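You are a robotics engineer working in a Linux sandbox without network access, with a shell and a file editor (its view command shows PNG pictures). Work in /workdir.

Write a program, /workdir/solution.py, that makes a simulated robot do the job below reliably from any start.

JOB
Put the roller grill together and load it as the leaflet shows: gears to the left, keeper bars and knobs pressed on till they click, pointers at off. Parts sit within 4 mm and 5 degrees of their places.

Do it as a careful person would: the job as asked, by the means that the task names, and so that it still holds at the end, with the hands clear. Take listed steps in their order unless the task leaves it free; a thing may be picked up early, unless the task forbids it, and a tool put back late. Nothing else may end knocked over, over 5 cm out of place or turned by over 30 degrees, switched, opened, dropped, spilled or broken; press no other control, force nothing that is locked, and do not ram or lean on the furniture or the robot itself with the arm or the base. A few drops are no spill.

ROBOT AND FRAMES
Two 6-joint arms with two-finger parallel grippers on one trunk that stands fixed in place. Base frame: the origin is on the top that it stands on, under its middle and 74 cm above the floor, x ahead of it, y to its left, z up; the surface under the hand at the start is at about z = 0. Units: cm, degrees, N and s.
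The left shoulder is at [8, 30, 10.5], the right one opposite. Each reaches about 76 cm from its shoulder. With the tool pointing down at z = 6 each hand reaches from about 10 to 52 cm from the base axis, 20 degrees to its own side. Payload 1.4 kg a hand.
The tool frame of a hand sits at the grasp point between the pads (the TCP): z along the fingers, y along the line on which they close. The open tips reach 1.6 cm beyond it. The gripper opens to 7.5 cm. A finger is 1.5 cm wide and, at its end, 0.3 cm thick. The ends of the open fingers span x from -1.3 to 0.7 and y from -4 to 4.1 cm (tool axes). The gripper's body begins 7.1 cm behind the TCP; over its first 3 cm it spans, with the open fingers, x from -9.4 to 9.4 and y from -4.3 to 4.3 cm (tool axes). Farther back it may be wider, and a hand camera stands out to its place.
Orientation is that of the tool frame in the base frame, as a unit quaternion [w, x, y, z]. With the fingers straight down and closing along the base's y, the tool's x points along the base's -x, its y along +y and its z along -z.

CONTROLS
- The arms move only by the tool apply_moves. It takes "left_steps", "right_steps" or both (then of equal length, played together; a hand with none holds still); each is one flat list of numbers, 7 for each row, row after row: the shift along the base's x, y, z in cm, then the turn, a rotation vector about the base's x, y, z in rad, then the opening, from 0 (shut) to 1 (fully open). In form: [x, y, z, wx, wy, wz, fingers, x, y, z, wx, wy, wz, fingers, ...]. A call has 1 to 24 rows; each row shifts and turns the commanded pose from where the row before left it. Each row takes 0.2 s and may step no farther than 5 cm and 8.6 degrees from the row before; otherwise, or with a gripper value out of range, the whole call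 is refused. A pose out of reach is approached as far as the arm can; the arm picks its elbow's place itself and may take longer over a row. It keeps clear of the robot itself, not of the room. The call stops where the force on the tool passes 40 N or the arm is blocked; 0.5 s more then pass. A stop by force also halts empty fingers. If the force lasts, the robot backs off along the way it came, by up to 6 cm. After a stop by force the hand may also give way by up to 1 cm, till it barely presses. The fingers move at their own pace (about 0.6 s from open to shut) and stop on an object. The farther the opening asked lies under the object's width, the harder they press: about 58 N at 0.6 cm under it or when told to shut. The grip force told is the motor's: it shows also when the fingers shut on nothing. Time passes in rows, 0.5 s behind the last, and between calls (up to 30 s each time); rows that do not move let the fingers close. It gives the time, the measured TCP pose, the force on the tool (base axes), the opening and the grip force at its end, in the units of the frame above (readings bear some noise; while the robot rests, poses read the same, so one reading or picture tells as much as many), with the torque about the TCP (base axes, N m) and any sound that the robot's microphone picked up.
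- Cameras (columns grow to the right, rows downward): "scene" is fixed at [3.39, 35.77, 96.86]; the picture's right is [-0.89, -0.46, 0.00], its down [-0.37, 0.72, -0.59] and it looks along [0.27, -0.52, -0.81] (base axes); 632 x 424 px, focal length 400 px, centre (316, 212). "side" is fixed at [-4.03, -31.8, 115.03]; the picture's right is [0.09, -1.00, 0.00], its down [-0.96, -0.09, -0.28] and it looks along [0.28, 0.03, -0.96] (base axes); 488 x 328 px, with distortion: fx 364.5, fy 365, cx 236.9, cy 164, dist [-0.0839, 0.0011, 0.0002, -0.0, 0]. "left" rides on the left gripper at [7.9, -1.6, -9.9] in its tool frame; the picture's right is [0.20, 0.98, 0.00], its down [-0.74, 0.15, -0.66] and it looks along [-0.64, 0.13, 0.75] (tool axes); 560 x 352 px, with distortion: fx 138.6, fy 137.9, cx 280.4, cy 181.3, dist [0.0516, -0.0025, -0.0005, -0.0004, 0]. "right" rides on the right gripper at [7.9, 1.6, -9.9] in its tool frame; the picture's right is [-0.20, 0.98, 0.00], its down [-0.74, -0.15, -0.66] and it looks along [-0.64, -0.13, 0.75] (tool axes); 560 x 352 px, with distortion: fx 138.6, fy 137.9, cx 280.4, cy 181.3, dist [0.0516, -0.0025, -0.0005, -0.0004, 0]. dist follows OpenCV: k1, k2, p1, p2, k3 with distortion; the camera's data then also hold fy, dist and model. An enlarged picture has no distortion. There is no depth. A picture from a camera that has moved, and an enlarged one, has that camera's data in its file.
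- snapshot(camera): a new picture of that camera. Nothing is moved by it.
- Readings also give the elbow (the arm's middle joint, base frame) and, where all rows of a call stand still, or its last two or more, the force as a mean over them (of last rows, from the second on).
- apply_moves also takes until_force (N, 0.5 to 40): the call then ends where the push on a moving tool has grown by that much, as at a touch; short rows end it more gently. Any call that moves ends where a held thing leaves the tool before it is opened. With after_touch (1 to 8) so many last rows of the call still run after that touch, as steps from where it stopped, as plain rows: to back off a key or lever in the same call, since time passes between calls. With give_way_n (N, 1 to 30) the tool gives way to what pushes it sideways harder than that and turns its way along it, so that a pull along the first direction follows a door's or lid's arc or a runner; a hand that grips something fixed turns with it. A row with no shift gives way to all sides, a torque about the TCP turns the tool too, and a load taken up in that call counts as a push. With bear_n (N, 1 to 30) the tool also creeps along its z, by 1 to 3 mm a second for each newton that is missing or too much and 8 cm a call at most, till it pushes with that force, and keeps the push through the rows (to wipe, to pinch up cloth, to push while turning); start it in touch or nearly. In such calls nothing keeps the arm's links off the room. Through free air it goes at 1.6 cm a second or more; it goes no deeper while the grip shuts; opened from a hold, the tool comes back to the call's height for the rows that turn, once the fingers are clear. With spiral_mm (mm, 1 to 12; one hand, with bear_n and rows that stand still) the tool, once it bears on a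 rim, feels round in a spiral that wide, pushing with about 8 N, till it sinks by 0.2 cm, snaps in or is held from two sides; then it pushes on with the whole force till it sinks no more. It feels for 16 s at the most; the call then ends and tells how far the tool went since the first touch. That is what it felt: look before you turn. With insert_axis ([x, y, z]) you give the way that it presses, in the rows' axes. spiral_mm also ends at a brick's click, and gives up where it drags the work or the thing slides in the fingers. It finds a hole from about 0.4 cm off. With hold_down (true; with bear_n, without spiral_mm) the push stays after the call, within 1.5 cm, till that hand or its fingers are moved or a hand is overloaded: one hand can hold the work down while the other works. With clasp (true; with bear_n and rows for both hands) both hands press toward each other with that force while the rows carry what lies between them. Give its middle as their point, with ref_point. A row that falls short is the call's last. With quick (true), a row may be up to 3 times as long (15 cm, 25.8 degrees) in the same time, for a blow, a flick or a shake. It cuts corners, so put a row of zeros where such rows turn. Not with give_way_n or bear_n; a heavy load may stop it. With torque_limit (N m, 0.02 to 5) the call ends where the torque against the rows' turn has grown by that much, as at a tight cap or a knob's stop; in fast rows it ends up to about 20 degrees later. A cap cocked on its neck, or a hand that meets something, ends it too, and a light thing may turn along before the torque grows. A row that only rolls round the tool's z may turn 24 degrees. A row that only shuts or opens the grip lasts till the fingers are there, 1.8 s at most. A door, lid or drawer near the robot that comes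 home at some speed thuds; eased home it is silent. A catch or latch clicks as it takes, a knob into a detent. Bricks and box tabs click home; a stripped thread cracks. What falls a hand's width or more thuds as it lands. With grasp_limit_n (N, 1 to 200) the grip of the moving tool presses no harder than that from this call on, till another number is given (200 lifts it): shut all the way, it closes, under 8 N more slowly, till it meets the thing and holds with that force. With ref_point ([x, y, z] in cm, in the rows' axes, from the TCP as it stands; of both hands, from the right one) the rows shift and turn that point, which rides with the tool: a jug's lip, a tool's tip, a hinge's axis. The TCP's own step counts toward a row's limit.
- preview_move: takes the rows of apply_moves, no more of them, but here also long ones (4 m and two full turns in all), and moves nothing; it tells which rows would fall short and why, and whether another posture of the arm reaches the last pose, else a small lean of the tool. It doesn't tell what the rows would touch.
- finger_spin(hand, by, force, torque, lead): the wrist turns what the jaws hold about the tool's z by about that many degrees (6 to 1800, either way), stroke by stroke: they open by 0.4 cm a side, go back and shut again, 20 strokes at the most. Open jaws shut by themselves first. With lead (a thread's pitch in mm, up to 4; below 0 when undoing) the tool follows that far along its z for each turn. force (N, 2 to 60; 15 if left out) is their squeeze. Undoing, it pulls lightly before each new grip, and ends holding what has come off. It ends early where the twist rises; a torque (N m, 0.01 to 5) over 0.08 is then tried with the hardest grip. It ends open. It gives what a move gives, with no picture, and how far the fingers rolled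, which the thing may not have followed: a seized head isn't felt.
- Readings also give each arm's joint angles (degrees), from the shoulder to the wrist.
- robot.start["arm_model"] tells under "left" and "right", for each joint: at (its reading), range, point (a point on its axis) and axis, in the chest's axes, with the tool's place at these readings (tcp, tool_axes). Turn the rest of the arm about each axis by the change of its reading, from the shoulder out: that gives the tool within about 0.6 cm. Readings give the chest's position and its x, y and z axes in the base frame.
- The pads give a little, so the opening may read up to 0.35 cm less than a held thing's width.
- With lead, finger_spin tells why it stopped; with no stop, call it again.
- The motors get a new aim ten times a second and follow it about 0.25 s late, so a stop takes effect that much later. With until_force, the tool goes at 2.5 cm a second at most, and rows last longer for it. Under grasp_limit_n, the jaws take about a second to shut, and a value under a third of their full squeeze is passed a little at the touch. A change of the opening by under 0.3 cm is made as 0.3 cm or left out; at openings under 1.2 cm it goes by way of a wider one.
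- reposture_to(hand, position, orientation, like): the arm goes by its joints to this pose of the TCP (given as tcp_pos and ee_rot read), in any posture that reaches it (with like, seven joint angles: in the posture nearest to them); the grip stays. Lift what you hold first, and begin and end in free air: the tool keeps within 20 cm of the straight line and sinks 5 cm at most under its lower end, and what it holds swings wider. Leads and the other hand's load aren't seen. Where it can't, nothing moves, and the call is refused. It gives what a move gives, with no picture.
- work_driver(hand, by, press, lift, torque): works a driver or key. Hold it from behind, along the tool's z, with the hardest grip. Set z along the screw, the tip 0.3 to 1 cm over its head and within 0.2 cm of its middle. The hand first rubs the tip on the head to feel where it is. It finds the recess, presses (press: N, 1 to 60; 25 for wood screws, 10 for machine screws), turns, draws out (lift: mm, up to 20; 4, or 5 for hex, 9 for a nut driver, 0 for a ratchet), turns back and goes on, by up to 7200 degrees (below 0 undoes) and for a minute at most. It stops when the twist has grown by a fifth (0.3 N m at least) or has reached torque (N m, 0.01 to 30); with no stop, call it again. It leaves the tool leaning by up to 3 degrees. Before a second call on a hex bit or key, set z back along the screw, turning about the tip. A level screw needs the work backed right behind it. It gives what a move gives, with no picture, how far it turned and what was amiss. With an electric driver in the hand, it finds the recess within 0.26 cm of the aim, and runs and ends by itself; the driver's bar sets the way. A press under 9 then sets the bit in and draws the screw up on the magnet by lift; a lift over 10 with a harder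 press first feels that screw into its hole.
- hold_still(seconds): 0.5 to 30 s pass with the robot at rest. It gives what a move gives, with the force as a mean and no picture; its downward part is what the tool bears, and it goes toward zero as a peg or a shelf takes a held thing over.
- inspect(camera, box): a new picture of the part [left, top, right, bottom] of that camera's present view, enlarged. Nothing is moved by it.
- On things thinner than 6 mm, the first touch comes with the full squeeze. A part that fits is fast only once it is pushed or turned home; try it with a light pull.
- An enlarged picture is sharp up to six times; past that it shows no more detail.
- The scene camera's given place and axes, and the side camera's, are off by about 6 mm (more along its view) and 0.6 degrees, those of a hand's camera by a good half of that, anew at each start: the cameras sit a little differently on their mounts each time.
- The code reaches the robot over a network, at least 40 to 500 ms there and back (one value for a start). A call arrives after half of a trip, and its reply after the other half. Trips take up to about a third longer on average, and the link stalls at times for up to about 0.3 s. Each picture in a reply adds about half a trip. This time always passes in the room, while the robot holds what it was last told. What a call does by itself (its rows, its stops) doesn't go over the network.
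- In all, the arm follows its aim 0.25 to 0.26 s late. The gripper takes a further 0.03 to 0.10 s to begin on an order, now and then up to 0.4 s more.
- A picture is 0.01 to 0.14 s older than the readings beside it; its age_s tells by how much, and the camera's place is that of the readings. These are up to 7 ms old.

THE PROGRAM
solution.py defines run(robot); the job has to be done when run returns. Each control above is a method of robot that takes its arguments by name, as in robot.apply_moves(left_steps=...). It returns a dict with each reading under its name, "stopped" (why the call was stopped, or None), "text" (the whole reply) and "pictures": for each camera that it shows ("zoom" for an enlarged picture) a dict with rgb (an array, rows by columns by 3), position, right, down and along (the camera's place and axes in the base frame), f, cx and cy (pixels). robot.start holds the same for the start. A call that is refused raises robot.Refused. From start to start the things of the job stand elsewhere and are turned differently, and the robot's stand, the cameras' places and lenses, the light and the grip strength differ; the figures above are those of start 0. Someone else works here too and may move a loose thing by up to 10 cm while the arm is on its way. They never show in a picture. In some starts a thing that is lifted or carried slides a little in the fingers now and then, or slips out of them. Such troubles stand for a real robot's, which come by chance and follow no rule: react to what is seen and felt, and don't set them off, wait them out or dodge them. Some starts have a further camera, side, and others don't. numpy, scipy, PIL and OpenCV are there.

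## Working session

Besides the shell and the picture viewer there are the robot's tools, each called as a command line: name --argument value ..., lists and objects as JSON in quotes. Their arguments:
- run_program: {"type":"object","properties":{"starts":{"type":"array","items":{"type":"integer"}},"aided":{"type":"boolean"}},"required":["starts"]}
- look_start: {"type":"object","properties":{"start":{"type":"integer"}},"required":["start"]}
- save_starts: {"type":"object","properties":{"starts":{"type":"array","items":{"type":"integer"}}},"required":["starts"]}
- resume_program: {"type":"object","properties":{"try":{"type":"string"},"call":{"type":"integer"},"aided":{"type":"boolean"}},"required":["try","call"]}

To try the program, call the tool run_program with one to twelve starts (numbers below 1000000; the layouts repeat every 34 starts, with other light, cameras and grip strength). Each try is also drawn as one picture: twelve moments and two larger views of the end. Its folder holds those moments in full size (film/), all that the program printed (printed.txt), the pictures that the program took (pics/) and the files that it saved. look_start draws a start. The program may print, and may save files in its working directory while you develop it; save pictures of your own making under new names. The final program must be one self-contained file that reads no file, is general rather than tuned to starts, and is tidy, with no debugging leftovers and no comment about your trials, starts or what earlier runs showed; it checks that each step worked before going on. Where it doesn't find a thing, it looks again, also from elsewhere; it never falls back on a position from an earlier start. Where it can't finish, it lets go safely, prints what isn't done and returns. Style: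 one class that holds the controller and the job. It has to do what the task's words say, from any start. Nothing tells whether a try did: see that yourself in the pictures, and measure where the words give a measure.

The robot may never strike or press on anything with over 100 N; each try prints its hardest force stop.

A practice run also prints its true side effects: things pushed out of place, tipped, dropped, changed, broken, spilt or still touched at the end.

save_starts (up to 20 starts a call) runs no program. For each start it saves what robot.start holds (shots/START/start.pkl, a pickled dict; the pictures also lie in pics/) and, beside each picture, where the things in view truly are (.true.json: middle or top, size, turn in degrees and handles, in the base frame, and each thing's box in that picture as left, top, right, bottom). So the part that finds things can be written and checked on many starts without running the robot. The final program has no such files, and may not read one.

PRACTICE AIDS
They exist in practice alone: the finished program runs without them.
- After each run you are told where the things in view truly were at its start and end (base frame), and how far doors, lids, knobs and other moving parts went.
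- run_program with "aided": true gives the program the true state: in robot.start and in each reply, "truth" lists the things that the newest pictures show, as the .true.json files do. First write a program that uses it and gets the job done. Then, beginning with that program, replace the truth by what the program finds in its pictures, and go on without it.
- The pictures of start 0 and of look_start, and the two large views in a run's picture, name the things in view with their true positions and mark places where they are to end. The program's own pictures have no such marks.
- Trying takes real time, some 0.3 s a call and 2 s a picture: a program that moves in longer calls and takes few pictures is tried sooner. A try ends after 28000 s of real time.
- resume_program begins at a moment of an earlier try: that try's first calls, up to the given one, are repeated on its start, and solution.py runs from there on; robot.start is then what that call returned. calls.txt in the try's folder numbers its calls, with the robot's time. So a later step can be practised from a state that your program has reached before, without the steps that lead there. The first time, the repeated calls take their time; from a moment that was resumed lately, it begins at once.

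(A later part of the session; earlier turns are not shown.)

```bash
cd /workdir; cat src/e_move.py
```

```text
# ---------------------------------------------------------------- the controller and the job

LIFT = 3.5
RELAY_COST = 5
HOPELESS = 60
Setback = RuntimeError


def require(condition, trouble):
    if not condition:
        raise Setback(trouble)


class GrillBuilder:
    """Moves the arms, keeps track of what the hand cameras have seen, and does the job."""

    def __init__(self, robot):
        self.robot = robot
        self.random = np.random.default_rng(0)
        self.arms = [make_arm(robot.start, name) for name in ("left", "right")]
        self.grill = make_thing(GRILL, pose(35 * X))
        self.table = block((-6, 74), (-40, 40), (-50, 50))
        self.focus = self.drop_zone = 35 * X
        self.things, self.ghosts, self.tried, self.trouble = [], [], [], None
        self.shown = np.zeros(len(CELLS))
        self.latched = self.grill_known = False
        self.state = self.state_doubt = None
        self.unseen = [block((17, 75), (-200, 200), (0, 11.5)), block((47, 75), (-200, 200), (0, 18)), block((55, 75), (-200, 200), (0, 28))]
        self.note(robot.start)

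    def attempt(self, step, *arguments):
        """Runs a step and tells whether it worked."""
        try:
            step(*arguments)
        except (Setback, self.robot.Refused) as trouble:
            self.trouble = trouble
            return False
        return True

    def other(self, arm):
        return self.arms[arm is self.arms[0]]

    def forget(self, thing):
        self.things = [other for other in self.things if other is not thing]

    def loose(self, *kinds):
        return [thing for thing in self.things if thing.seat is None and any(thing.kind is kind for kind in kinds)]

    def seated(self, *kinds):
        return [thing for thing in self.things if thing.seat is not None and any(thing.kind is kind for kind in kinds)]

    def vacant(self, kind):
        return [seat for seat in kind.seats if not any(np.array_equal(seat, thing.seat) for thing in self.seated(kind))]

    # ------------------------------------------------------------ moving

    def note(self, reply):
        self.reply = reply
        for sound in re.findall("snap|click|pop", " ".join(re.findall("^heard.*", reply["text"], re.MULTILINE))):
            self.latched = sound != "pop"
        for arm in self.arms:
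            arm.readings = arm.signs * (np.radians(reply[f"{arm.name}_joint angles"])[JOINTS] - STRAIGHT_AHEAD)
            arm.angles = arm.readings + arm.offsets
            arm.hand = tool_at(arm, arm.angles)
            arm.width = reply[f"{arm.name}_width"]
            if arm.load:
                arm.load.pose = arm.hand @ arm.load.grip

    def send(self, arm, aims, **options):
        """Commands these joint readings one after the other; false if the robot stopped on the way."""
        dense = []
        for first, last in itertools.pairwise([arm.aim, *aims]):
            step = twist(inverse(tool_at(arm, first)) @ tool_at(arm, last))
            dense += list(np.linspace(first, last, int(max(length(step[:3]) / 4.3, length(step[3:]) / 0.135)) + 2)[1:])
        for part in np.array_split(dense, (len(dense) + 23) // 24):
            self.note(self.robot.apply_moves(**{f"{arm.name}_steps": rows_through(arm, part).ravel().tolist()}, **options))
            stopped, short = self.reply["stopped"], "out of reach" in self.reply["text"]
            arm.aim = part[-1]
            if stopped or short:
                for each in self.arms:
                    self.settle(each)
                break
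        if arm.load and ("left the tool" in str(stopped) or arm.width < arm.load.width - 0.7):
            thing, arm.load = arm.load, None
            self.forget(thing)
            self.focus = self.drop_zone = thing.pose[:3, 3] * (1, 1, 0)
            raise Setback(f"the {thing.kind.name} slipped out of the fingers")
        return not (stopped or short)

    def settle(self, arm):
        """Makes the pose that an arm has reached its commanded one, where that is in doubt."""
        arm.aim = arm.readings
        place = {name: self.reply[f"{arm.name}_{key}"] for name, key in (("position", "tcp_pos"), ("orientation", "ee_rot"), ("like", "joint angles"))}
        with contextlib.suppress(self.robot.Refused):
            self.note(self.robot.reposture_to(hand=arm.name, **{name: list(map(float, value)) for name, value in place.items()}))

    def drive(self, arm, path):
        """Leads the joints through these angles, aiming past each by the lag that its friction causes."""
        aims, reached, ways, shares = [arm.aim], arm.angles, np.zeros(6), strain(arm, path[-1])
        for angles in path:
            moving = np.abs(angles - reached) > 0.07 * DEGREE
            ways = np.where(moving, np.sign(angles - reached), ways)
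            reached = np.where(moving, angles, reached)
            lags = np.where(ways > 0, arm.lags[1], arm.lags[0])
            aims.append(np.where(moving, np.clip(angles - arm.offsets + shares * lags, *arm.limits), aims[-1]))
        require(self.send(arm, aims[1:]), f"the {arm.name} arm met something")
        news = np.clip(ways * (arm.aim - arm.readings) / shares, -0.5 * FRICTION, 3 * FRICTION) - ways * lags
        arm.lags = arm.lags + (0.4 * ways + [[-0.2], [0.2]] * np.abs(ways)) * news
        if np.abs(arm.aim - arm.readings).max() > 4.5 * DEGREE:
            self.settle(arm)

    def miss(self, arm, angles):
        """How far the hand is from where these angles would put it."""
        return length(twist(inverse(arm.hand) @ tool_at(arm, angles)) * (1, 1, 1, 8, 8, 8))

    def slide(self, arm, tool, pace):
        """Moves the hand straight to a pose, by at most pace cm in a row."""
        way = twist(inverse(arm.hand) @ tool)
        path, spare = angles_for(arm, arm.hand @ untwist(eased(length(way * (1, 1, 1, 15, 15, 15)) / pace)[:, None] * way))
        require(spare.min() > -3 * DEGREE, f"the {arm.name} arm is at the end of its reach")
        self.drive(arm, path)

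    def lift(self, arm, rise):
        """Raises the hand in a straight line as far as it reaches, and for the rest by the shoulder alone."""
        rises = rise * eased(rise / 0.9)
        path, spare = angles_for(arm, backed_off(arm.hand, rises[:, None], bool(arm.load)))
        count = np.cumprod(spare > 0).sum()
        start, risen = (path[count - 1], rises[count - 1]) if count else (arm.angles, 0)
        self.drive(arm, [*path[:count], *(leaned_back(arm, start, height - risen) for height in rises[count:])])

    def steer(self, arm, grip, goal, tolerance, tries):
        """Brings a frame that rides with the hand to a pose whose z is the way in.

        Small misses are made up by shoulder and wrist alone, which place the hand more finely than the other joints.
        """
        def misses(angles):
            return twist(inverse(goal) @ tool_at(arm, angles) @ grip) * (1, 1, 0.6, 3, 3, 10)

        fine = np.eye(6)[[1, 3, 4, 5]]
        for _ in range(tries):
            miss = misses(arm.angles)
            if length(miss) < tolerance:
                break
            slopes = (misses(arm.angles + 1e-4 * fine) - miss) / 1e-4
            angles = arm.angles - np.linalg.lstsq(slopes.T, miss, rcond=None)[0] @ fine
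            if length(misses(angles)) < 0.7 * tolerance and np.abs(angles - arm.angles).max() < 3 * DEGREE and room(arm, angles) > 0:
                self.drive(arm, np.linspace(arm.angles, angles, 3)[1:])
            else:
                self.slide(arm, goal @ inverse(grip), 0.7)

    def bear(self, arm, point, force):
        """Pushes straight down through a point with about this force, by the give of the joints; false if it is stopped."""
        rise = carry(tool_at(arm, arm.angles + 1e-4 * np.eye(6)) @ inverse(arm.hand), point)[:, 2] - point[2]
        gives = -force * rise / 1e-4 / 100 / STIFFNESS
        return self.send(arm, np.linspace(arm.aim, arm.readings + gives + FRICTION * np.tanh(gives / FRICTION), 6)[1:])

    def set_fingers(self, arm, opening, force=200):
        arm.opening = min(opening, FULL_WIDTH)
        self.send(arm, [arm.aim], grasp_limit_n=force)

    def clearance(self, arm, angles, opening, load=None, ignored=None, floor=0.0, planned=False):
        """For stacked joint angles: where the beads of hand, load and arm are, and how far from any obstacle.

        The first joint's axis is an obstacle for the wrist, as the arm is hard to steer there.
        For a move that is only planned, the other arm counts as parked.
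        """
        balls = hand_beads(arm, opening)
        if load:
            balls = np.vstack([balls, np.c_[carry(load.grip, load.kind.balls[:, :3]), load.kind.balls[:, 3]]])
        moves, as_read = links(arm, angles), links(arm, angles - arm.offsets)
        points, radii = carry(moves[5] @ arm.tool, balls[:, :3]), balls[:, 3]
        own = np.min([distance(carry(inverse(as_read[link]) @ as_read[5] @ arm.tool, balls[:, :3]), blocks)
                      for link, blocks in arm_blocks(arm)[:2]], axis=0)
        limbs, radius = link_beads(arm, moves)
        points = np.concatenate([points, limbs], axis=-2)
        gaps = points[..., 2] - floor
        gaps[..., :len(radii)] = np.minimum(gaps[..., :len(radii)], own)
        gaps[..., -2] = np.minimum(gaps[..., -2], length(limbs[..., -2, :2] - arm.points[0, :2]) - 0.5)
        other = self.other(arm)
        obstacles = [(np.eye(4), ROOM + self.unseen)]
        obstacles += [(links(other, other.parked if planned else other.angles)[link], np.add(blocks, 1.5 * np.eye(7)[6]))
                      for link, blocks in arm_blocks(other)]
        obstacles += [(thing.pose, thing.kind.blocks) for thing in self.things if thing is not load and thing is not ignored]
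        for place, blocks in obstacles:
            local = carry(inverse(place), points.reshape(-1, 3)).reshape(points.shape)
            near = distance(local, [around(blocks)]) < 8
            gaps[near] = np.minimum(gaps[near], distance(local[near], blocks))
        return points, gaps - np.r_[radii, np.full(limbs.shape[-2], radius)]

    def routes(self, arm, goal, margin):
        """Curves of joint angles to the goal that keep off all obstacles, the more direct ones first."""
        shares = np.r_[0, eased(22)]
        weights = np.c_[(1 - shares) ** 3, 3 * shares * (1 - shares) ** 2, 3 * shares ** 2 * (1 - shares), shares ** 3]
        for scatter in (0, 0.1, 0.2, 0.3, 0.3, 0.45, 0.45, 0.6, 0.6, 0.9, 0.9, 1.2, 1.2):
            knots = np.tile(np.linspace(arm.angles, goal, 4), (20 if scatter else 1, 1, 1))
            knots[:, 1:3] += scatter * self.random.normal((0, -0.7, -0.2, 0.3, 0, 0), (0.4, 0.6, 0.6, 0.7, 0.4, 0.6), (len(knots), 2, 6))
            knots[:, 1:3] = np.clip(knots[:, 1:3], *(arm.limits + arm.offsets + [[4 * DEGREE], [-4 * DEGREE]]))
            curves = weights @ knots
            points, gaps = self.clearance(arm, curves, arm.opening, arm.load)
            leaving, nearing = (gaps[:, [end]] - 0.3 + 0.25 * length(points - points[:, [end]]) for end in (0, -1))
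            clear = (gaps > np.minimum(margin, np.minimum(leaving, nearing))).all((1, 2))
            if clear.any():
                yield curves[np.where(clear, length(np.diff(points, axis=1)).sum((1, 2)), np.inf).argmin()]

    def allowed(self, arm, curve):
        """Whether the robot would follow a curve of joint angles to its end."""
        rows = rows_through(arm, np.clip(curve[2::2] - arm.offsets, *arm.limits))
        try:
            return "fall short" not in self.robot.preview_move(**{f"{arm.name}_steps": rows.ravel().tolist()})["text"]
        except self.robot.Refused:
            return False

    def travel(self, arm, goals):
        """Takes the arm to the first of these postures to which there is a free way; a hand that is hemmed in is freed first."""
        for count in range(3):
            if count:
                self.back_out(arm)
            curves = (curve for margin in (3, 1.2) for goal in goals for curve in itertools.islice(self.routes(arm, goal, margin), 3))
            curve = next((curve for curve in curves if self.allowed(arm, curve)), None)
            if curve is not None or not len(goals) or arm.hand[2, 3] > 18:
                break
        require(curve is not None, f"there is no free way for the {arm.name} arm")
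        tools = tool_at(arm, curve)
        steps = twist(inverse(tools[:-1]) @ tools[1:])
        rows = np.r_[0, np.cumsum(np.maximum(length(steps[:, :3]) / 4, length(steps[:, 3:]) / 0.125) + 1e-6)]
        legs = int(rows[-1] / 14) + 1
        for leg in range(legs):
            marks = (leg + eased(rows[-1] / legs)) * rows[-1] / legs
            self.drive(arm, np.transpose([np.interp(marks, rows, angles) for angles in curve.T]))
        for _ in range(2):
            if self.miss(arm, curve[-1]) > 0.8:
                self.drive(arm, curve[-1:])
        arm.arrival = arm.angles

    def back_out(self, arm):
        """Raises a hand, or else takes it back to where its last journey ended."""
        load = arm.load
        if not self.attempt(self.lift, arm, 5):
            require(arm.load is load and self.miss(arm, arm.arrival) < 15, self.trouble)
            self.drive(arm, np.linspace(arm.angles, arm.arrival, 10)[1:])

    def park(self, arm):
        """Folds an arm up, turned away from the other one."""
        if self.miss(arm, arm.parked) > 4:
            self.travel(arm, [arm.parked])

    def hover(self, arm, tool):
        """Takes the hand to a pose a little above this one."""
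        self.park(self.other(arm))
        angles, spare = angles_for(arm, pose(np.outer((4, 0, 1), Z)) @ tool)
        goals = np.array([angles[0], leaned_back(arm, angles[1], 4), angles[2]])[spare > (3 * DEGREE, 0, 0)]
        self.travel(arm, goals[self.clearance(arm, goals, arm.opening, arm.load)[1].min(1) > 0])
```

```bash
cd /workdir; cat src/f_see.py
```

```text
    # ------------------------------------------------------------ looking

    def look_from_above(self, arm, points, reach):
        """Takes the hand camera to a steep view of these points past the fingers, unlike its earlier ones."""
        self.park(self.other(arm))
        count = 6000
        slants = self.random.normal(0, 0.45, (count, 3)) * (1, 1, 0)
        ranges = reach * self.random.uniform(0.8, 1.3, count)
        asides = self.random.normal(0, (0.22, 0.18, 0), (count, 3))
        sights = pose(points.mean(0), slants) @ spins(Z, self.random.uniform(-np.pi, np.pi, count)) @ pose(ranges[:, None] * Z, np.pi * X)
        tools = sights @ pose(vectors=asides + 0.2 * Y) @ pose(-arm.mount[:3, 3])
        angles, spare = angles_for(arm, tools)
        local = carry(inverse(tools @ arm.mount), points)
        beyond = np.abs(local[..., :2] / np.maximum(local[..., 2:], 1) + (0, 0.55)) - (1.55, 0.58)
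        costs = 4 * length(slants) ** 2 + 3 * np.abs(np.log(ranges / reach)) + length(asides * (2, 3, 0)) ** 2
        costs += 30 * np.clip(beyond.max(-1), 0, 0.4).mean(-1) + 0.3 * length(angles - arm.angles)
        costs += sum(3 * np.exp(-length((angles - past) * (2, 2, 2, 1.5, 1.5, 1)) ** 2) for past in arm.views[-8:])
        goals = angles[[index for index in np.argsort(costs) if spare[index] > 4 * DEGREE][:200]]
        self.travel(arm, goals[self.clearance(arm, goals, arm.opening, arm.load)[1].min(1) > 4][:3])
        arm.views.append(arm.angles)

    def look_near(self, points, reach):
        """Takes the camera of the nearer free arm to a view of these points, and gives that arm."""
        for arm in sorted(self.arms, key=lambda arm: length(arm.points[0] - points.mean(0))):
            if not arm.load and self.attempt(self.look_from_above, arm, points, reach):
                return arm
        raise self.trouble

    def picture(self, arm, points):
        """A view from the hand camera that is enlarged to show these points."""
        eye, lens = arm.hand @ arm.mount, self.robot.start["pictures"][arm.name]
        local = carry(inverse(eye), points)
        flat = np.clip(local[:, :2] / np.maximum(local[:, 2:], 0.1), -2, 2)
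        pixels = (lens["cx"], lens["cy"]) + lens["f"] * flat * (1 + lens["dist"][0] * length(flat)[:, None] ** 2)
        size = np.array(lens["rgb"].shape[1::-1])
        low, high = np.clip([pixels.min(0) - 6, pixels.max(0) + 6], 0, size)
        half = np.maximum((high - low) / 2, size / 10)
        middle = np.clip((low + high) / 2, half, size - half)
        reply = self.robot.inspect(camera=arm.name, box=np.r_[middle - half, middle + half].round().astype(int).tolist())
        view = make_view(reply["pictures"]["zoom"], eye)
        view.screens = [(make_shape(gripper_solids(arm.width), 20), arm.hand, 0.25)]
        return view

    def best_fit(self, view, shape, guess, doubt, screens, tries, enough=0.75, least=0.0, lowest=-np.inf):
        """The best of several fits, which begin at the guess and at likely poses around it, as long as the score gives hope."""
        fits = []
        for count in range(1, tries + 1):
            start = guess @ untwist(self.random.multivariate_normal(np.zeros(6), doubt)) if fits else guess
            fits.append(fit(view, shape, guess, doubt, screens, start))
            fits[-1].score -= 0.1 * (fits[-1].pose[2, 3] < lowest)
            if not max(least, 0.6 * count / tries) <= best_of(fits).score <= enough:
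                break
        return best_of(fits)

    def screens(self, *ignored):
        """All known things but these, as what may hide something else."""
        return [(thing.kind.shape, thing.pose, 0.15) for thing in self.things if not any(thing is other for other in ignored)]

    def grill_shape(self):
        return joined(GRILL.shape, [(thing.kind.shape, thing.seat) for thing in self.seated(*PARTS[1:])])

    def move_grill(self, place):
        self.grill.pose = place
        for thing in self.seated(*PARTS):
            thing.pose = place @ thing.seat

    # ------------------------------------------------------------ calibrating the arms on the grill

    def calibrate(self):
        """Learns how each arm differs from its model, from views of its fingers and of the grill.

        For each arm the state holds the joints' offsets, the camera's offset on its mount and the foot's shift;
        then come the grill's x, y and heading. The last view checks that both arms agree on where the grill is.
        """
        self.state, self.state_doubt, self.things = np.zeros(33), np.diag(np.r_[ARM_ERRORS, ARM_ERRORS, 0, 0, 0]) ** 2, []
        for arm, wanted in zip(self.arms * 2, (5, 6, 1)):
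            good = 0
            for count in range(2 * wanted + 2):
                if good < wanted and self.attempt(self.look_from_above, arm, self.grill_bounds(0 if self.things else 10), 35 if self.things else 40):
                    if count < 2 < wanted:
                        self.learn_from_fingers(arm)
                    good += self.learn_from_grill(arm, self.picture(arm, self.grill_bounds(6 if good else 28)), wanted > 1)
            require(2 * good >= wanted, f"the {arm.name} camera can't make out the grill")

    def grill_bounds(self, margin):
        return bounds(GRILL, self.grill.pose, margin)

    def own_state(self, arm, states):
        return states[..., 15:30] if arm is self.arms[1] else states[..., :15]

    def learn_from_fingers(self, arm):
        view = self.picture(arm, carry(arm.hand, FINGERS.shape.corners))
        view.screens = [(make_shape([(box((-9, 0.8), (-8, 8), (-9, -4.6)), DARK)], 20), arm.hand, 0)]
        self.learn(view, FINGERS.shape, [], lambda states: inverse(arm.given_mount @ untwist(self.own_state(arm, states)[..., 6:12])),
                   (self.state, self.state_doubt), spread(0.02, 0.001), 0.5)

    def learn_from_grill(self, arm, view, anywhere=True):
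        """Fits the grill where it was, or else anywhere that its red box shows; false if neither works."""
        def grill_poses(states):
            return pose(states[..., 30:] * (1, 1, 0), states[..., 30:] * (0, 0, 1))

        def predict(states):
            own = self.own_state(arm, states)
            hands = pose(own[..., 12:] - arm.shift) @ tool_at(arm, arm.readings + own[..., :6])
            return inverse(hands @ arm.given_mount @ untwist(own[..., 6:12])) @ grill_poses(states)

        beliefs = [(self.state, self.state_doubt)] if self.things else []
        beliefs += [(np.r_[self.state[:30], place[:2, 3], heading(place)], block_diag(self.state_doubt[:30, :30], np.diag([2, 2, 0.08]) ** 2))
                    for place in spot_grill(view) if anywhere]
        for belief in beliefs:
            screens = [(pan.kind.shape, view.eye @ predict(belief[0]) @ pan.seat, 0.15) for pan in self.seated(PAN)]
            if self.learn(view, self.grill_shape(), screens, predict, belief, spread_from(inverse(predict(belief[0])), ARM_DOUBT), 0.68):
                self.things = self.things or [self.grill]
                self.move_grill(grill_poses(self.state))
                return True
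        return False

    def learn(self, view, shape, screens, predict, belief, noise, enough):
        """A Kalman update from a fit of a shape, whose pose before the camera follows from the state by predict."""
        def slopes(state):
            return twist(inverse(predict(state)) @ predict(state + 1e-5 * np.eye(len(state)))).T / 1e-5

        prior, doubt = belief
        expected = slopes(prior) @ doubt @ slopes(prior).T + noise
        found = self.best_fit(view, shape, view.eye @ predict(prior), 3 * expected, screens, 40, enough + 0.05)
        seen, state = inverse(view.eye) @ found.pose, prior
        surprise = twist(inverse(predict(prior)) @ seen)
        if found.score < enough or found.share < 0.4 or surprise @ np.linalg.solve(expected + found.doubt, surprise) > 60:
            return False
        for _ in range(3):
            slope = slopes(state)
            gain = doubt @ slope.T @ np.linalg.inv(slope @ doubt @ slope.T + found.doubt + noise)
            state = prior + gain @ (twist(inverse(predict(state)) @ seen) + slope @ (state - prior))
        self.state, self.state_doubt = state, doubt - gain @ slope @ doubt
        for arm in self.arms:
            own = self.own_state(arm, state)
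            arm.offsets, arm.mount, arm.shift = own[:6], arm.given_mount @ untwist(own[6:12]), own[12:]
        self.note({**self.reply, "text": ""})
        return True

    # ------------------------------------------------------------ finding things

    def find_grill(self):
        """Looks where the grill stands now."""
        self.state_doubt[30:, 30:] += np.diag([0.3, 0.3, 0.015]) ** 2
        for count in range(6):
            arm = self.look_near(self.grill_bounds(4), 32 + 2 * count)
            view = self.picture(arm, self.grill_bounds(8 + 4 * count))
            if self.learn_from_grill(arm, view):
                self.grill_known = True
                return
        raise Setback("the grill can't be made out")

    def find_leaflet(self):
        """Finds the leaflet that stands behind the grill, so that the arms can keep off it; the table lies evenly about the two."""
        foot, lean = pose((52, self.grill.pose[1, 3] + 4, 0), -np.pi / 2 * Z), spins(X, -30 * DEGREE)
        doubt = spread_from(inverse(lean), np.diag([6, 4, 0.2, 0.006, 0.006, 0.05]) ** 2)
        for _ in range(8):
            arm = self.look_near(carry(foot @ lean, LEAFLET.shape.corners * (1.2, 1, 1)), 38)
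            view = self.picture(arm, carry(foot @ lean, LEAFLET.shape.corners * (1.7, 1, 1.25)))
            found = self.best_fit(view, LEAFLET.shape, foot @ lean, doubt, self.screens(), 80, 0.84)
            if found.score > 0.76 and found.share > 0.5:
                self.things.append(make_thing(LEAFLET, found.pose))
                self.table = block((-6, 74), (found.pose[1, 3] + self.grill.pose[1, 3]) / 2 + np.array([-50, 50]), (-50, 50))
                self.unseen = [block((0, 75), (-200, 200), (0, 4))]
                return
        raise Setback("the leaflet can't be made out, so the arms can't keep off it")

    def missing(self, kind):
        return len(self.vacant(kind)) - len(self.loose(kind))

    def quarters(self, scatter):
        """Spots from which to survey the table on both sides of the grill."""
        spots = [(22, -38, 0), (52, -38, 0), (52, 32, 0), (22, 32, 0)] + self.grill.pose[1, 3] * Y
        return spots + self.random.uniform(-scatter, scatter, (4, 3)) * (1, 1, 0)

    def least_seen(self):
        """The open spot of the table around which the surveys have shown least."""
        gaps = [distance(carry(inverse(thing.pose), CELLS + Z), thing.kind.blocks) for thing in self.loose(GRILL, LEAFLET)]
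        free = np.min([*gaps, distance(CELLS, ROOM + FEET), 7 - distance(CELLS, [self.table])], axis=0) > 1
        near = length(CELLS[free, None] - CELLS) < 13
        best = (near @ (free * 0.3 ** self.shown)).argmax()
        self.shown += 0.5 * near[best]
        return CELLS[free][best]

    def search(self, spots, kinds, more):
        """Seeks these kinds around these spots; then, as long as a part is missing, it surveys up to so many more."""
        self.shown /= 2
        for spot in spots:
            self.attempt(self.survey, spot, 38, kinds)
        for _ in range(more):
            if any(map(self.missing, PARTS)):
                self.attempt(self.survey, self.least_seen(), 30, [])

    def view_around(self, spot, reach):
        """A view of the surroundings of a spot, in which the grill and the leaflet may hide things."""
        region = spot + box(*[np.linspace(-reach / 2, reach / 2, 3)] * 2, [0])
        view = self.picture(self.look_near(region, reach), spot + 1.15 * (region - spot))
        view.screens += self.screens(*self.loose(*PARTS, *STANDS))
        return view

    def survey(self, spot, reach, kinds):
        """Looks around a spot on the table: checks the loose things that are known, and seeks missing ones and those of these kinds."""
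        view, finds = self.view_around(spot, reach), []
        around_cells = [in_sight(view, CELLS + aside, view.screens[:1]) for aside in box((-7, 7), (-7, 7), [1])]
        self.shown += np.all([*around_cells, in_sight(view, CELLS + Z, view.screens), length(CELLS - spot) < 25], axis=0)
        for thing in self.loose(*PARTS):
            found = self.fit_again(view, thing, thing.pose[None], 0.5, 0.25)
            if found.share > 0.75 and found.score < 0.6 and length(thing.pose[:3, 3] - spot) < 25:
                self.lose(thing)
            finds.append((thing.kind, found))
        for kind in PARTS:
            if self.missing(kind) or any(kind is other for other in kinds):
                guesses = propose(view, kind, spot + (kind.height + kind.raised / 2) * Z, 26)[:6 + 4 * self.missing(kind)]
                finds += [(kind, self.fit_lying(view, kind, guess, 0.35, 0.2 + kind.raised / 2)) for guess in guesses]
        self.sort_in(PARTS, finds, 0.62)
        view.screens += [(thing.kind.shape, thing.pose, 0.2) for thing in self.loose(*PARTS)]
        finds = []
        for stand, (kind, racks) in zip(STANDS, RACKS):
            for thing, rack in itertools.product(self.loose(kind), racks):
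                guess = pose(thing.pose[:3, 3] * (1, 1, 0), heading(thing.pose) * Z) @ pose(rack + stand.height * Z)
                finds.append((stand, self.fit_lying(view, stand, guess, 0.4, 0.25)))
        self.sort_in(STANDS, finds, 0.4)

    def seek_astray(self, kind, spot):
        """Seeks a thing near a spot in views from three sides, as it may lie askew on something else or in the grill."""
        views, hints = [self.view_around(spot + self.random.uniform((-4, -4, 2), 4), 36) for _ in range(3)], []
        for (number, view), level in itertools.product(enumerate(views), (kind.height + 0.5, kind.height + 2.5, 6, 9, 11.2)):
            for guess in propose(view, kind, spot + level * Z, 18)[:4]:
                found = self.fit_lying(view, kind, guess, 0.6, 1.2, lean=0.25)
                if found.share > 0.5 and not any(overlap(make_thing(kind, found.pose), other) for other in self.loose(*PARTS) + self.seated(kind)):
                    hints.append((found, views[number:] + views[:number]))
        hints.sort(key=lambda hint: -hint[0].score)
        self.sort_in([kind], [(kind, self.cross_check(*hint, kind.sure - 0.69)) for hint in hints[:30]], 0.5)

    def cross_check(self, found, views, bonus):
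        """Follows a fit from the first view through the others, which settles its depth, and then scores it in all of them."""
        checks = []
        for before, view in itertools.pairwise(views * 2):
            slack = 4 if len(checks) < len(views) - 1 else 1
            doubt = spread(0.1, 0.015 * slack, 0.1, 0.02) + spread_from(inverse(found.pose) @ before.eye, spread(0.2, 0.006, 0.3 * slack))
            checks.append(self.best_fit(view, found.shape, found.pose, doubt, (), 2 * slack - 1, 0.78, 0.4))
            found = checks[-1] if checks[-1].share > 0.3 else found
        scores, shares = np.transpose([(check.score, check.share + 1e-6) for check in checks[-len(views):]])
        return Record(pose=found.pose, score=np.average(scores, weights=shares) + bonus, share=shares.mean())

    def fit_lying(self, view, kind, guess, shift, rise, screens=(), lean=0.0):
        """Fits a thing that lies about as guessed, but not sunk into the table. That it has fallen over has to show clearly."""
        guess = pose(max(kind.height - 0.3 - guess[2, 3], 0) * Z) @ guess
        doubt = spread(shift, lean or kind.lean, rise, shift / length(kind.shape.corners).max())
        doubt += spread_from(inverse(guess) @ view.eye, VIEW_DOUBT)
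        effort, fits = (8, 0.8, 0.4) if lean else (5, kind.sure, 0.45), []
        for shape in (kind.shape, *kind.fallen):
            if not fits or 0.5 < fits[0].score < kind.sure:
                fits.append(self.best_fit(view, shape, guess, doubt, screens, *effort, kind.height - 1.1))
                fits[-1].score -= 0.05 * (shape is not kind.shape)
        return best_of(fits)

    def fit_again(self, view, thing, guesses, shift, rise, screens=()):
        """The best fit of a known thing from these guesses. If that is poor it may lie askew, above all where it can lean on something."""
        kind = thing.kind
        found = best_of(self.fit_lying(view, kind, guess, shift, rise, screens) for guess in guesses)
        if found.score > kind.sure or found.share < 0.3:
            return found
        askew = self.fit_lying(view, kind, found.pose, shift, 2 * rise, screens, 0.1)
        found = best_of([found, self.fit_lying(view, kind, flattened(askew.pose), shift / 2, rise, screens)])
        propped = any(gap_between(thing, other) < 2.5 for other in self.things if other is not thing)
        return askew if askew.score > found.score + (0.04 if propped else 0.12) else found

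    def lose(self, thing):
        """Gives up a thing that doesn't show where it was seen, but keeps its place in mind."""
        self.forget(thing)
        self.ghosts.append(thing)

    def sort_in(self, kinds, finds, least):
        """Of the known loose things and the finds that show by at least this share, keeps the best seen that go together.

        A find counts for less where a closer look has not shown such a thing.
        """
        things = [make_thing(kind, levelled(kind, found.pose), found.score - 0.1 * (1 - found.share)) for kind, found in finds
                  if found.share > least and found.pose[0, 3] > -1 and distance(found.pose[:3, 3], [self.table]) < 14]
        for thing, ghost in itertools.product(things, self.ghosts):
            thing.score -= 0.04 * (thing.kind is ghost.kind and overlap(thing, ghost))
        things = self.loose(*kinds) + [thing for thing in things if thing.score > thing.kind.sure]
        for thing in things:
            self.forget(thing)
        for thing in sorted(things, key=lambda thing: thing.kind.sure - thing.score):
            if self.missing(thing.kind) and not any(overlap(thing, other) for other in self.loose(*kinds) + self.seated(thing.kind)):
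                self.things.append(thing)

    # ------------------------------------------------------------ looking closely

    def sight_loose(self, arm, thing, first):
        """Measures a thing that lies under the hand; at the first look also which way round it lies, and its neighbours."""
        kind = thing.kind
        view = self.picture(arm, bounds(kind, thing.pose, 4 if first else 2))
        neighbours = [other for other in self.loose(*PARTS) if other is not thing
                      and distance(carry(inverse(other.pose), arm.hand[:3, 3] * (1, 1, 0)), other.kind.blocks) < 8]
        for item in [*neighbours, thing] if first else [thing]:
            guesses = item.pose @ (item.kind.turns if first and item is thing else np.eye(4)[None])
            shift, rise = (0.5, 0.4 + item.kind.raised / 2) if first else (0.15, 0.1)
            found = self.fit_again(view, item, guesses, shift, rise, self.screens(item))
            seen = found.score > 0.62 and found.share > 0.3
            if seen:
                item.pose = levelled(item.kind, found.pose)
        if not seen:
            self.lose(thing)
        require(seen, f"the {kind.name} isn't where it was seen")

    def sight_load(self, arm, view, scales=(0.3, 1, 3)):
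        """Measures how the held thing lies in the fingers. It can slide and swivel there, but a big change has to show clearly."""
        thing, best = arm.load, None
        shape = thing.kind.shape if thing.kind.toned else toneless(thing.kind.shape)
        guess = untwist(twist(thing.grip @ inverse(thing.ideal)) * (1, 0, 1, 0, 1, 0)) @ thing.ideal
        twirl = spread(0, 0, 0, 0.1 * (thing.kind is KNOB and shows_pointer(thing.pose, view.eye)))
        for scale in scales:
            doubt = spread_from(inverse(guess), GRIP_DOUBT * np.square((scale, 1, scale, 1, scale, 1))) + twirl
            found = self.best_fit(view, shape, arm.hand @ guess, doubt, self.screens(thing), 8 if scale >= 1 else 2)
            if best is None or (found.score > max(best.score + 0.05, 0.55) and found.share > 0.2):
                best = found
            if best.score > (0.6 if scale >= 1 else 0.8):
                break
        require(best.score > 0.48 or best.share < 0.3, f"the {thing.kind.name} doesn't lie in the fingers as it should")
        if best.score > 0.52 and best.share > 0.2:
            thing.pose, thing.grip = best.pose, inverse(arm.hand) @ best.pose

    def sight_grill(self, view, first):
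        """Measures where the grill stands for this posture of the arm; after the first look, little can have changed."""
        guess, doubt = self.grill.pose, spread(0.15, 0.004)
        if first:
            guess = pose(guess[:3, 3] * (1, 1, 0), heading(guess) * Z)
            doubt = spread(0.4, 0, 0, 0.02) + spread_from(inverse(guess) @ view.eye, VIEW_DOUBT)
        found = self.best_fit(view, self.grill_shape(), guess, doubt, self.screens(self.grill, *self.seated(*PARTS[1:])), 8)
        require(found.score > (0.52 if self.grill_known else 0.64), "the grill isn't where it was seen")
        self.grill_known = True
        if found.score > (0.52 if first else 0.6):
            self.move_grill(found.pose)

    def sight_seat(self, arm, seat, first=False):
        """Measures the held thing and the grill in one picture, and gives the thing's offset from its seat."""
        thing, region = arm.load, carry(self.grill.pose, seat[:3, 3] + box((-9, 9), (-9, 9), [0]))
        view = self.picture(arm, np.vstack([bounds(thing.kind, thing.pose, 0), region, *[self.grill_bounds(0)] * first]))
        self.sight_load(arm, self.picture(arm, bounds(KNOB, thing.pose, 0.5)) if thing.kind is KNOB else view)
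        self.sight_grill(view, first)
        return offset(thing.kind, thing.pose, self.grill.pose @ seat)

    def sight_placed(self, arm, thing, seat):
        """Measures a thing that was let go at its seat."""
        kind, corners = thing.kind, thing.kind.shape.corners
        view = self.picture(arm, carry(self.grill.pose @ seat, corners + 7 * np.sign(corners)))
        self.sight_grill(view, True)
        goal = self.grill.pose @ seat
        if kind is KNOB:
            view = self.picture(arm, bounds(kind, goal, 1))
        found = self.best_fit(view, kind.shape, goal, spread(0.25, 0.02, 0.2, 0.3 / length(corners).max()), self.screens(thing), 8)
        require(found.score > 0.58 and found.share > 0.25, f"the {kind.name} doesn't show in its place")
        thing.pose = found.pose
```

```bash
cd /workdir; cat src/g_plan.py; cat dev.py x0.py
```

```text
    # ------------------------------------------------------------ choosing arm and grasp

    def reach_costs(self, arm, tools, rise, upright):
        """What it costs to bring the hand down to these poses from so high above, and the joint angles on the way."""
        angles, spare = angles_for(arm, np.stack([backed_off(tools, share * rise, upright) for share in (0, 0.5, 1)], axis=-3))
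        spare = spare.min(-1) / DEGREE
        costs = 3 * np.exp(-np.maximum(spare, 0) / 5) + 10 * np.maximum(2 - spare, 0)
        costs += (np.arccos(np.clip(-tools[..., 2, 2], -1, 1)) / 0.8) ** 2 + (tools[..., 2, 1] / 0.35) ** 2
        return np.where(spare > 0, costs, np.inf), angles

    def stations(self, arm, thing, place, grasps, rise, gap):
        """For each grasp, the cost and the tool pose of the best way to get at the thing in this place."""
        kind, floor = thing.kind, min(place[2, 3] - thing.kind.height, 0.65)
        tools = place @ alike(kind)[:, None] @ grasps
        tips = carry(tools, box((-0.8, 0.7), np.array([-0.5, 0.5]) * (kind.width + gap + 0.5), [1.45]))
        lack = np.clip(floor - tips[..., 2].min(-1), 0, 0.35)
        tools = backed_off(tools, lack[..., None])
        costs, angles = self.reach_costs(arm, tools, rise, upright=place is not thing.pose)
        costs += 6 * lack + sum(3 * np.exp(-length((tools - past)[..., :3, :] * (2, 2, 2, 0.25)).sum(-1) ** 2) for past in self.tried)
        possible = np.isfinite(costs)
        gaps = self.clearance(arm, angles[possible], kind.width + gap, ignored=thing, floor=floor, planned=True)[1]
        fingers, body = gaps[..., :FINGER_BEADS].min((1, 2)), gaps[..., FINGER_BEADS:].min((1, 2))
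        costs[possible] += 3 * np.maximum(1 - fingers / 0.35, 0) ** 2 + 120 * np.maximum(-0.08 - fingers, 0)
        costs[possible] += 4 * np.maximum(1 - body / 1.8, 0) ** 2 + 60 * np.maximum(-body, 0)
        best = costs.argmin(0), np.arange(len(grasps))
        return costs[best], tools[best]

    def seat_stations(self, arm, thing, seat, grasps):
        kind = thing.kind
        return self.stations(arm, thing, self.grill.pose @ pose(kind.drop * Z) @ seat, grasps, kind.stops[0][2] + 0.7, kind.play)

    def in_grill(self, thing):
        return distance(carry(inverse(self.grill.pose), thing.pose[:3, 3]), [around(GRILL.blocks)]) < 1

    def plan(self, things, seat):
        """The cheapest way to get one of these things to the seat, if need be by laying it down on the way."""
        require(things, "it can't be found")
        kind, plans = things[0].kind, []
        ends = np.array([self.seat_stations(arm, things[0], seat, kind.grasps)[0] + kind.barred for arm in self.arms])
        for thing in things:
            rise = max(LIFT, self.in_grill(thing) * (WALL_TOP + 2 - thing.pose[2, 3]))
            starts, tools = map(np.array, zip(*[self.stations(arm, thing, thing.pose, kind.grasps, rise, kind.gap) for arm in self.arms]))
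            plans.append(Record(thing=thing, rise=rise, starts=starts + kind.costs, tools=tools, totals=starts + kind.costs + ends, spot=None))
        best = min(plans, key=lambda plan: plan.totals.min())
        easiest = min(plans, key=lambda plan: plan.starts.min())
        if best.totals.min() > min(easiest.starts.min() + (ends + kind.costs).min() + RELAY_COST, HOPELESS):
            best = min([best, *self.relays(easiest, ends + kind.costs)], key=lambda plan: plan.totals.min())
        require(best.totals.min() < HOPELESS, f"no hand can get the {kind.name} to its place")
        number, index = np.unravel_index(best.totals.argmin(), best.totals.shape)
        best.arm, best.grasp = self.arms[number], inverse(best.thing.pose) @ best.tools[number, index]
        return best

    def relays(self, plan, ends):
        """Plans that lay the thing on a free spot of the table, from where another grasp can take it on."""
        thing, kind = plan.thing, plan.thing.kind
        for spot, cost in self.free_spots(thing, [(plan.starts, kind.grasps), (ends, kind.grasps)]):
            there = np.array([self.stations(arm, thing, spot, kind.grasps, LIFT, kind.gap)[0] for arm in self.arms])
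            totals = plan.starts + there + (there + ends).min() + cost + RELAY_COST - 2
            yield Record(**{**vars(plan), "totals": totals, "spot": spot})

    def free_spots(self, thing, needs):
        """Some free places for a thing on the table, each with a cost for its tightness.

        They suit all the needs, each of which gives the costs of some grasps for both arms, and these grasps.
        """
        kind, shifts = thing.kind, range(-6, 7, 2)
        middles = np.vstack([box(range(8, 52, 3), range(-54, 55, 4), [0]) + self.table[1] * Y, box(shifts, shifts, [0]) + thing.pose[:3, 3] * (1, 1, 0)])
        spots = (pose(middles + kind.height * Z)[:, None] @ spins(Z, heading(thing.pose) + np.radians(range(0, 360, 20)))).reshape(-1, 4, 4)
        points = carry(spots, kind.balls[:, :3])
        gaps = np.minimum(distance(points, ROOM + FEET), -3 - distance(points, [self.table]))
        for other in self.things + [ghost for ghost in self.ghosts if self.missing(ghost.kind)]:
            if other is not thing:
                gaps = np.minimum(gaps, distance(carry(inverse(other.pose), points), [around(other.kind.blocks)]))
        gaps = (gaps - kind.balls[:, 3]).min(1)
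        spots, tightness = spots[gaps > 1], 6 / gaps[gaps > 1]
        totals = tightness
        for costs, grasps in needs:
            options = [self.reach_costs(arm, spots @ grasps[index], LIFT, True)[0] + own[index]
                       for arm, own in zip(self.arms, costs) for index in np.argsort(own)[:16]]
            totals = totals + np.min(options, axis=0)
        order = np.argsort(totals)[:np.sum(totals < HOPELESS)]
        chosen = order[[rank for rank in np.unique(np.geomspace(1, 600, 26).astype(int)) - 1 if rank < len(order)]]
        return list(zip(spots[chosen], tightness[chosen]))


# ================= development only
import pickle, time, traceback
np.set_printoptions(precision=2,suppress=True,linewidth=190)
LOG=open('log.txt','w'); T0=time.process_time(); SHOTS=[]; DRIVES=[]; COUNT=[0]
NAMES={'roller grill':GRILL,'drip pan':PAN,'steel roller':ROLLER,'keeper bar':KEEPER,'dial knob':KNOB,'bratwurst':BRATWURST}
ALL=(*NAMES.values(),LEAFLET,FINGERS,REST,BOARD)
def fmt(a):
    if isinstance(a,np.ndarray): return '['+' '.join(f'{x:.2f}'.rstrip('0').rstrip('.') for x in a.ravel())+']'
    return f'{a:.2f}' if isinstance(a,float) else str(a)
def say(*a): print(f'[{COUNT[0]}]',*map(fmt,a),file=LOG,flush=True)
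def brief(T): t=twist(T); return np.r_[t[:3],np.degrees(t[3:]).round(1)]
def deg(t): return np.r_[t[:3],np.degrees(t[3:]).round(1)]
def xyz(T): return np.r_[T[:3,3].round(1),round(np.degrees(heading(T)))]
def name_of(shape): return next((q.name for q in ALL for s in [q.shape,*q.fallen] if s.corners is shape.corners),None)
def true_pose(t):
    c=np.array(t['centre'],float)
    if t['name']=='roller grill': c[2]=0
    return pose(c,Z*np.radians(t['yaw']))
class Tap:
    def __init__(s,r): s.r=r; s.start=r.start; s.Refused=r.Refused; s.truth=r.start.get('truth')
    def __getattr__(s,n):
        f=getattr(s.r,n)
        def g(**k):
            COUNT[0]+=1; r=f(**k)
            if r.get('truth'): s.truth=r['truth']
            if r.get('stopped'): say('STOP',r['stopped'][:130])
            for l in r['text'].split('\n'):
                if any(w in l for w in('out of reach','heard','fall short')): say('TEXT',l.replace('approached as far as the arm can','')[:150])
            return r
        return g
class Dev(GrillBuilder):
    gauge=np.eye(4); quiet=False
    def attempt(self,step,*a):
        ok=super().attempt(step,*a)
        if not ok: say('SETBACK in',step.__name__,':',self.trouble,'@',' '.join(f.name for f in traceback.extract_tb(self.trouble.__traceback__)[2:] if f.name not in('require','attempt'))[:90])
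        return ok
    def calibrate(self):
        super().calibrate()
        for o in self.state[:30].reshape(2,15): say('cal',np.degrees(o[:6]),o[6:9],o[12:])
        say('GRILL',xyz(self.grill.pose))
        if self.robot.truth:
            g=[t for t in self.robot.truth if t['name']=='roller grill']
            if g: self.gauge=self.grill.pose@inverse(true_pose(g[0])); say('gauge',brief(self.gauge))
    def picture(self,arm,points):
        v=super().picture(arm,points); v.id=len(SHOTS); v.call=COUNT[0]
        SHOTS.append(dict(png=cv2.imencode('.png',(v.colours-25).astype(np.uint8))[1],eye=v.eye,f=v.f,centre=v.centre,hand=arm.hand,width=arm.width,arm=arm.name,angles=arm.angles,readings=arm.readings,offsets=arm.offsets,mount=arm.mount,gauge=self.gauge,truth=self.robot.truth,fits=[],tag='',call=COUNT[0],things=[(t.kind.name,t.pose,t.seat) for t in self.things]))
        return v
    def best_fit(self,view,shape,guess,doubt,screens,*a,**k):
        r=super().best_fit(view,shape,guess,doubt,screens,*a,**k); name=name_of(shape)
        if not self.quiet or r.score>0.66:
            SHOTS[view.id]['fits'].append(dict(name=name,guess=guess,doubt=doubt,pose=r.pose,score=r.score,share=r.share,screens=[(name_of(s),p,g) for s,p,g in screens]))
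        if not self.quiet: say(f' v{view.id} {name[:6]} {r.score:.2f}/{r.share:.2f}',brief(inverse(guess)@r.pose))
        return r
    def seek_astray(self,kind,spot):
        self.quiet=True
        try: super().seek_astray(kind,spot); [s.update(tag='astray',spot=spot,kind=kind.name) for s in SHOTS[-3:]]; say(f'astray v{len(SHOTS)-1}',spot.round(),*[f'{fmt(brief(t.pose))}{t.score:.2f}' for t in self.loose(kind)])
        finally: self.quiet=False
    def survey(self,spot,reach,kinds):
        self.quiet=True
        try: super().survey(spot,reach,kinds); SHOTS[-1].update(tag='survey',spot=spot); say(f'survey v{len(SHOTS)-1}',spot.round(),'missing',[self.missing(k) for k in PARTS+STANDS])
        finally: self.quiet=False
    def search(self,*a,**k):
        super().search(*a,**k); say('FOUND',*[f'{t.kind.name[:4]}{fmt(xyz(t.pose))}{t.score:.2f}' for t in self.loose(*PARTS,*STANDS)])
    def sight_loose(self,arm,thing,first):
        self.quiet=first; before=thing.pose
        try: super().sight_loose(arm,thing,first)
        finally:
            self.quiet=False
            if first: say(f' v{len(SHOTS)-1} first',[round(float(f['score']),2) for f in SHOTS[-1]['fits']][-9:],brief(inverse(before)@thing.pose))
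    def find_grill(self):
        before=self.grill.pose; super().find_grill(); say('GRILL moved',brief(inverse(before)@self.grill.pose))
    def plan(self,things,seat):
        p=super().plan(things,seat); say('PLAN',p.thing.kind.name,p.arm.name,float(p.totals.min()),xyz(p.thing.pose),*(() if p.spot is None else ('relay',xyz(p.spot)))); return p
    def steer(self,arm,grip,goal,tol,tries):
        n=COUNT[0]; super().steer(arm,grip,goal,tol,tries); say(f'  steer {COUNT[0]-n}/{tol}',brief(inverse(goal)@arm.hand@grip),'z',arm.hand[2,3],'F',np.round(self.reply[arm.name+'_contact_force']),'lag',np.degrees(arm.aim-arm.readings).round(1),*(('q',np.degrees(arm.readings).round()) if COUNT[0]-n==tries else ()))
    def drive(self,arm,path):
        q0,a0,l0=arm.readings,arm.aim,arm.lags.copy(); super().drive(arm,path)
        DRIVES.append(np.r_[COUNT[0],arm is self.arms[1],bool(arm.load),len(path),q0,a0,path[-1]-arm.offsets,arm.readings,arm.aim,path[max(len(path)-3,0)]-arm.offsets,l0.ravel()])
    def bear(self,arm,point,force):
        ok=super().bear(arm,point,force); say('  bear',force,ok,'z',arm.hand[2,3],'F',np.round(self.reply[arm.name+'_contact_force'])); return ok
    def set_fingers(self,arm,o,force=200):
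        super().set_fingers(arm,o,force); say('  fingers',float(o),'->',arm.width,self.reply[arm.name+'_grip_force'])
    def sight_seat(self,arm,seat,first=False):
        e=super().sight_seat(arm,seat,first); say(' seat',deg(e)); return e
    def sight_placed(self,arm,thing,seat):
        super().sight_placed(arm,thing,seat); say('CHECK',thing.kind.name,deg(offset(thing.kind,thing.pose,self.grill.pose@seat)))
    def settle(self,arm):
        q=arm.readings; super().settle(arm); say('SETTLE',np.degrees(arm.readings-q),self.reply['text'][:80].replace('\n','|'))
    def allowed(self,arm,curve):
        ok=super().allowed(arm,curve)
        if not ok: say('NOTALLOWED')
        return ok
    def review(self,kind):
        say('REVIEW',kind.name); super().review(kind); say('REVIEWED',len(self.vacant(kind)))
    def mount(self,arm,seat):
        say('MOUNT'); return super().mount(arm,seat)
def run(robot):
    c=Dev(Tap(robot))
    import cProfile; prof=cProfile.Profile()
    try: prof.runcall(c.work)
    except Exception: say(traceback.format_exc()); print('CRASH')
    finally:
        prof.dump_stats('prof.out'); np.save('drives.npy',DRIVES); pickle.dump(SHOTS,open('shots.pkl','wb')); say('END',c.reply['time'],'cpu',time.process_time()-T0)
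```

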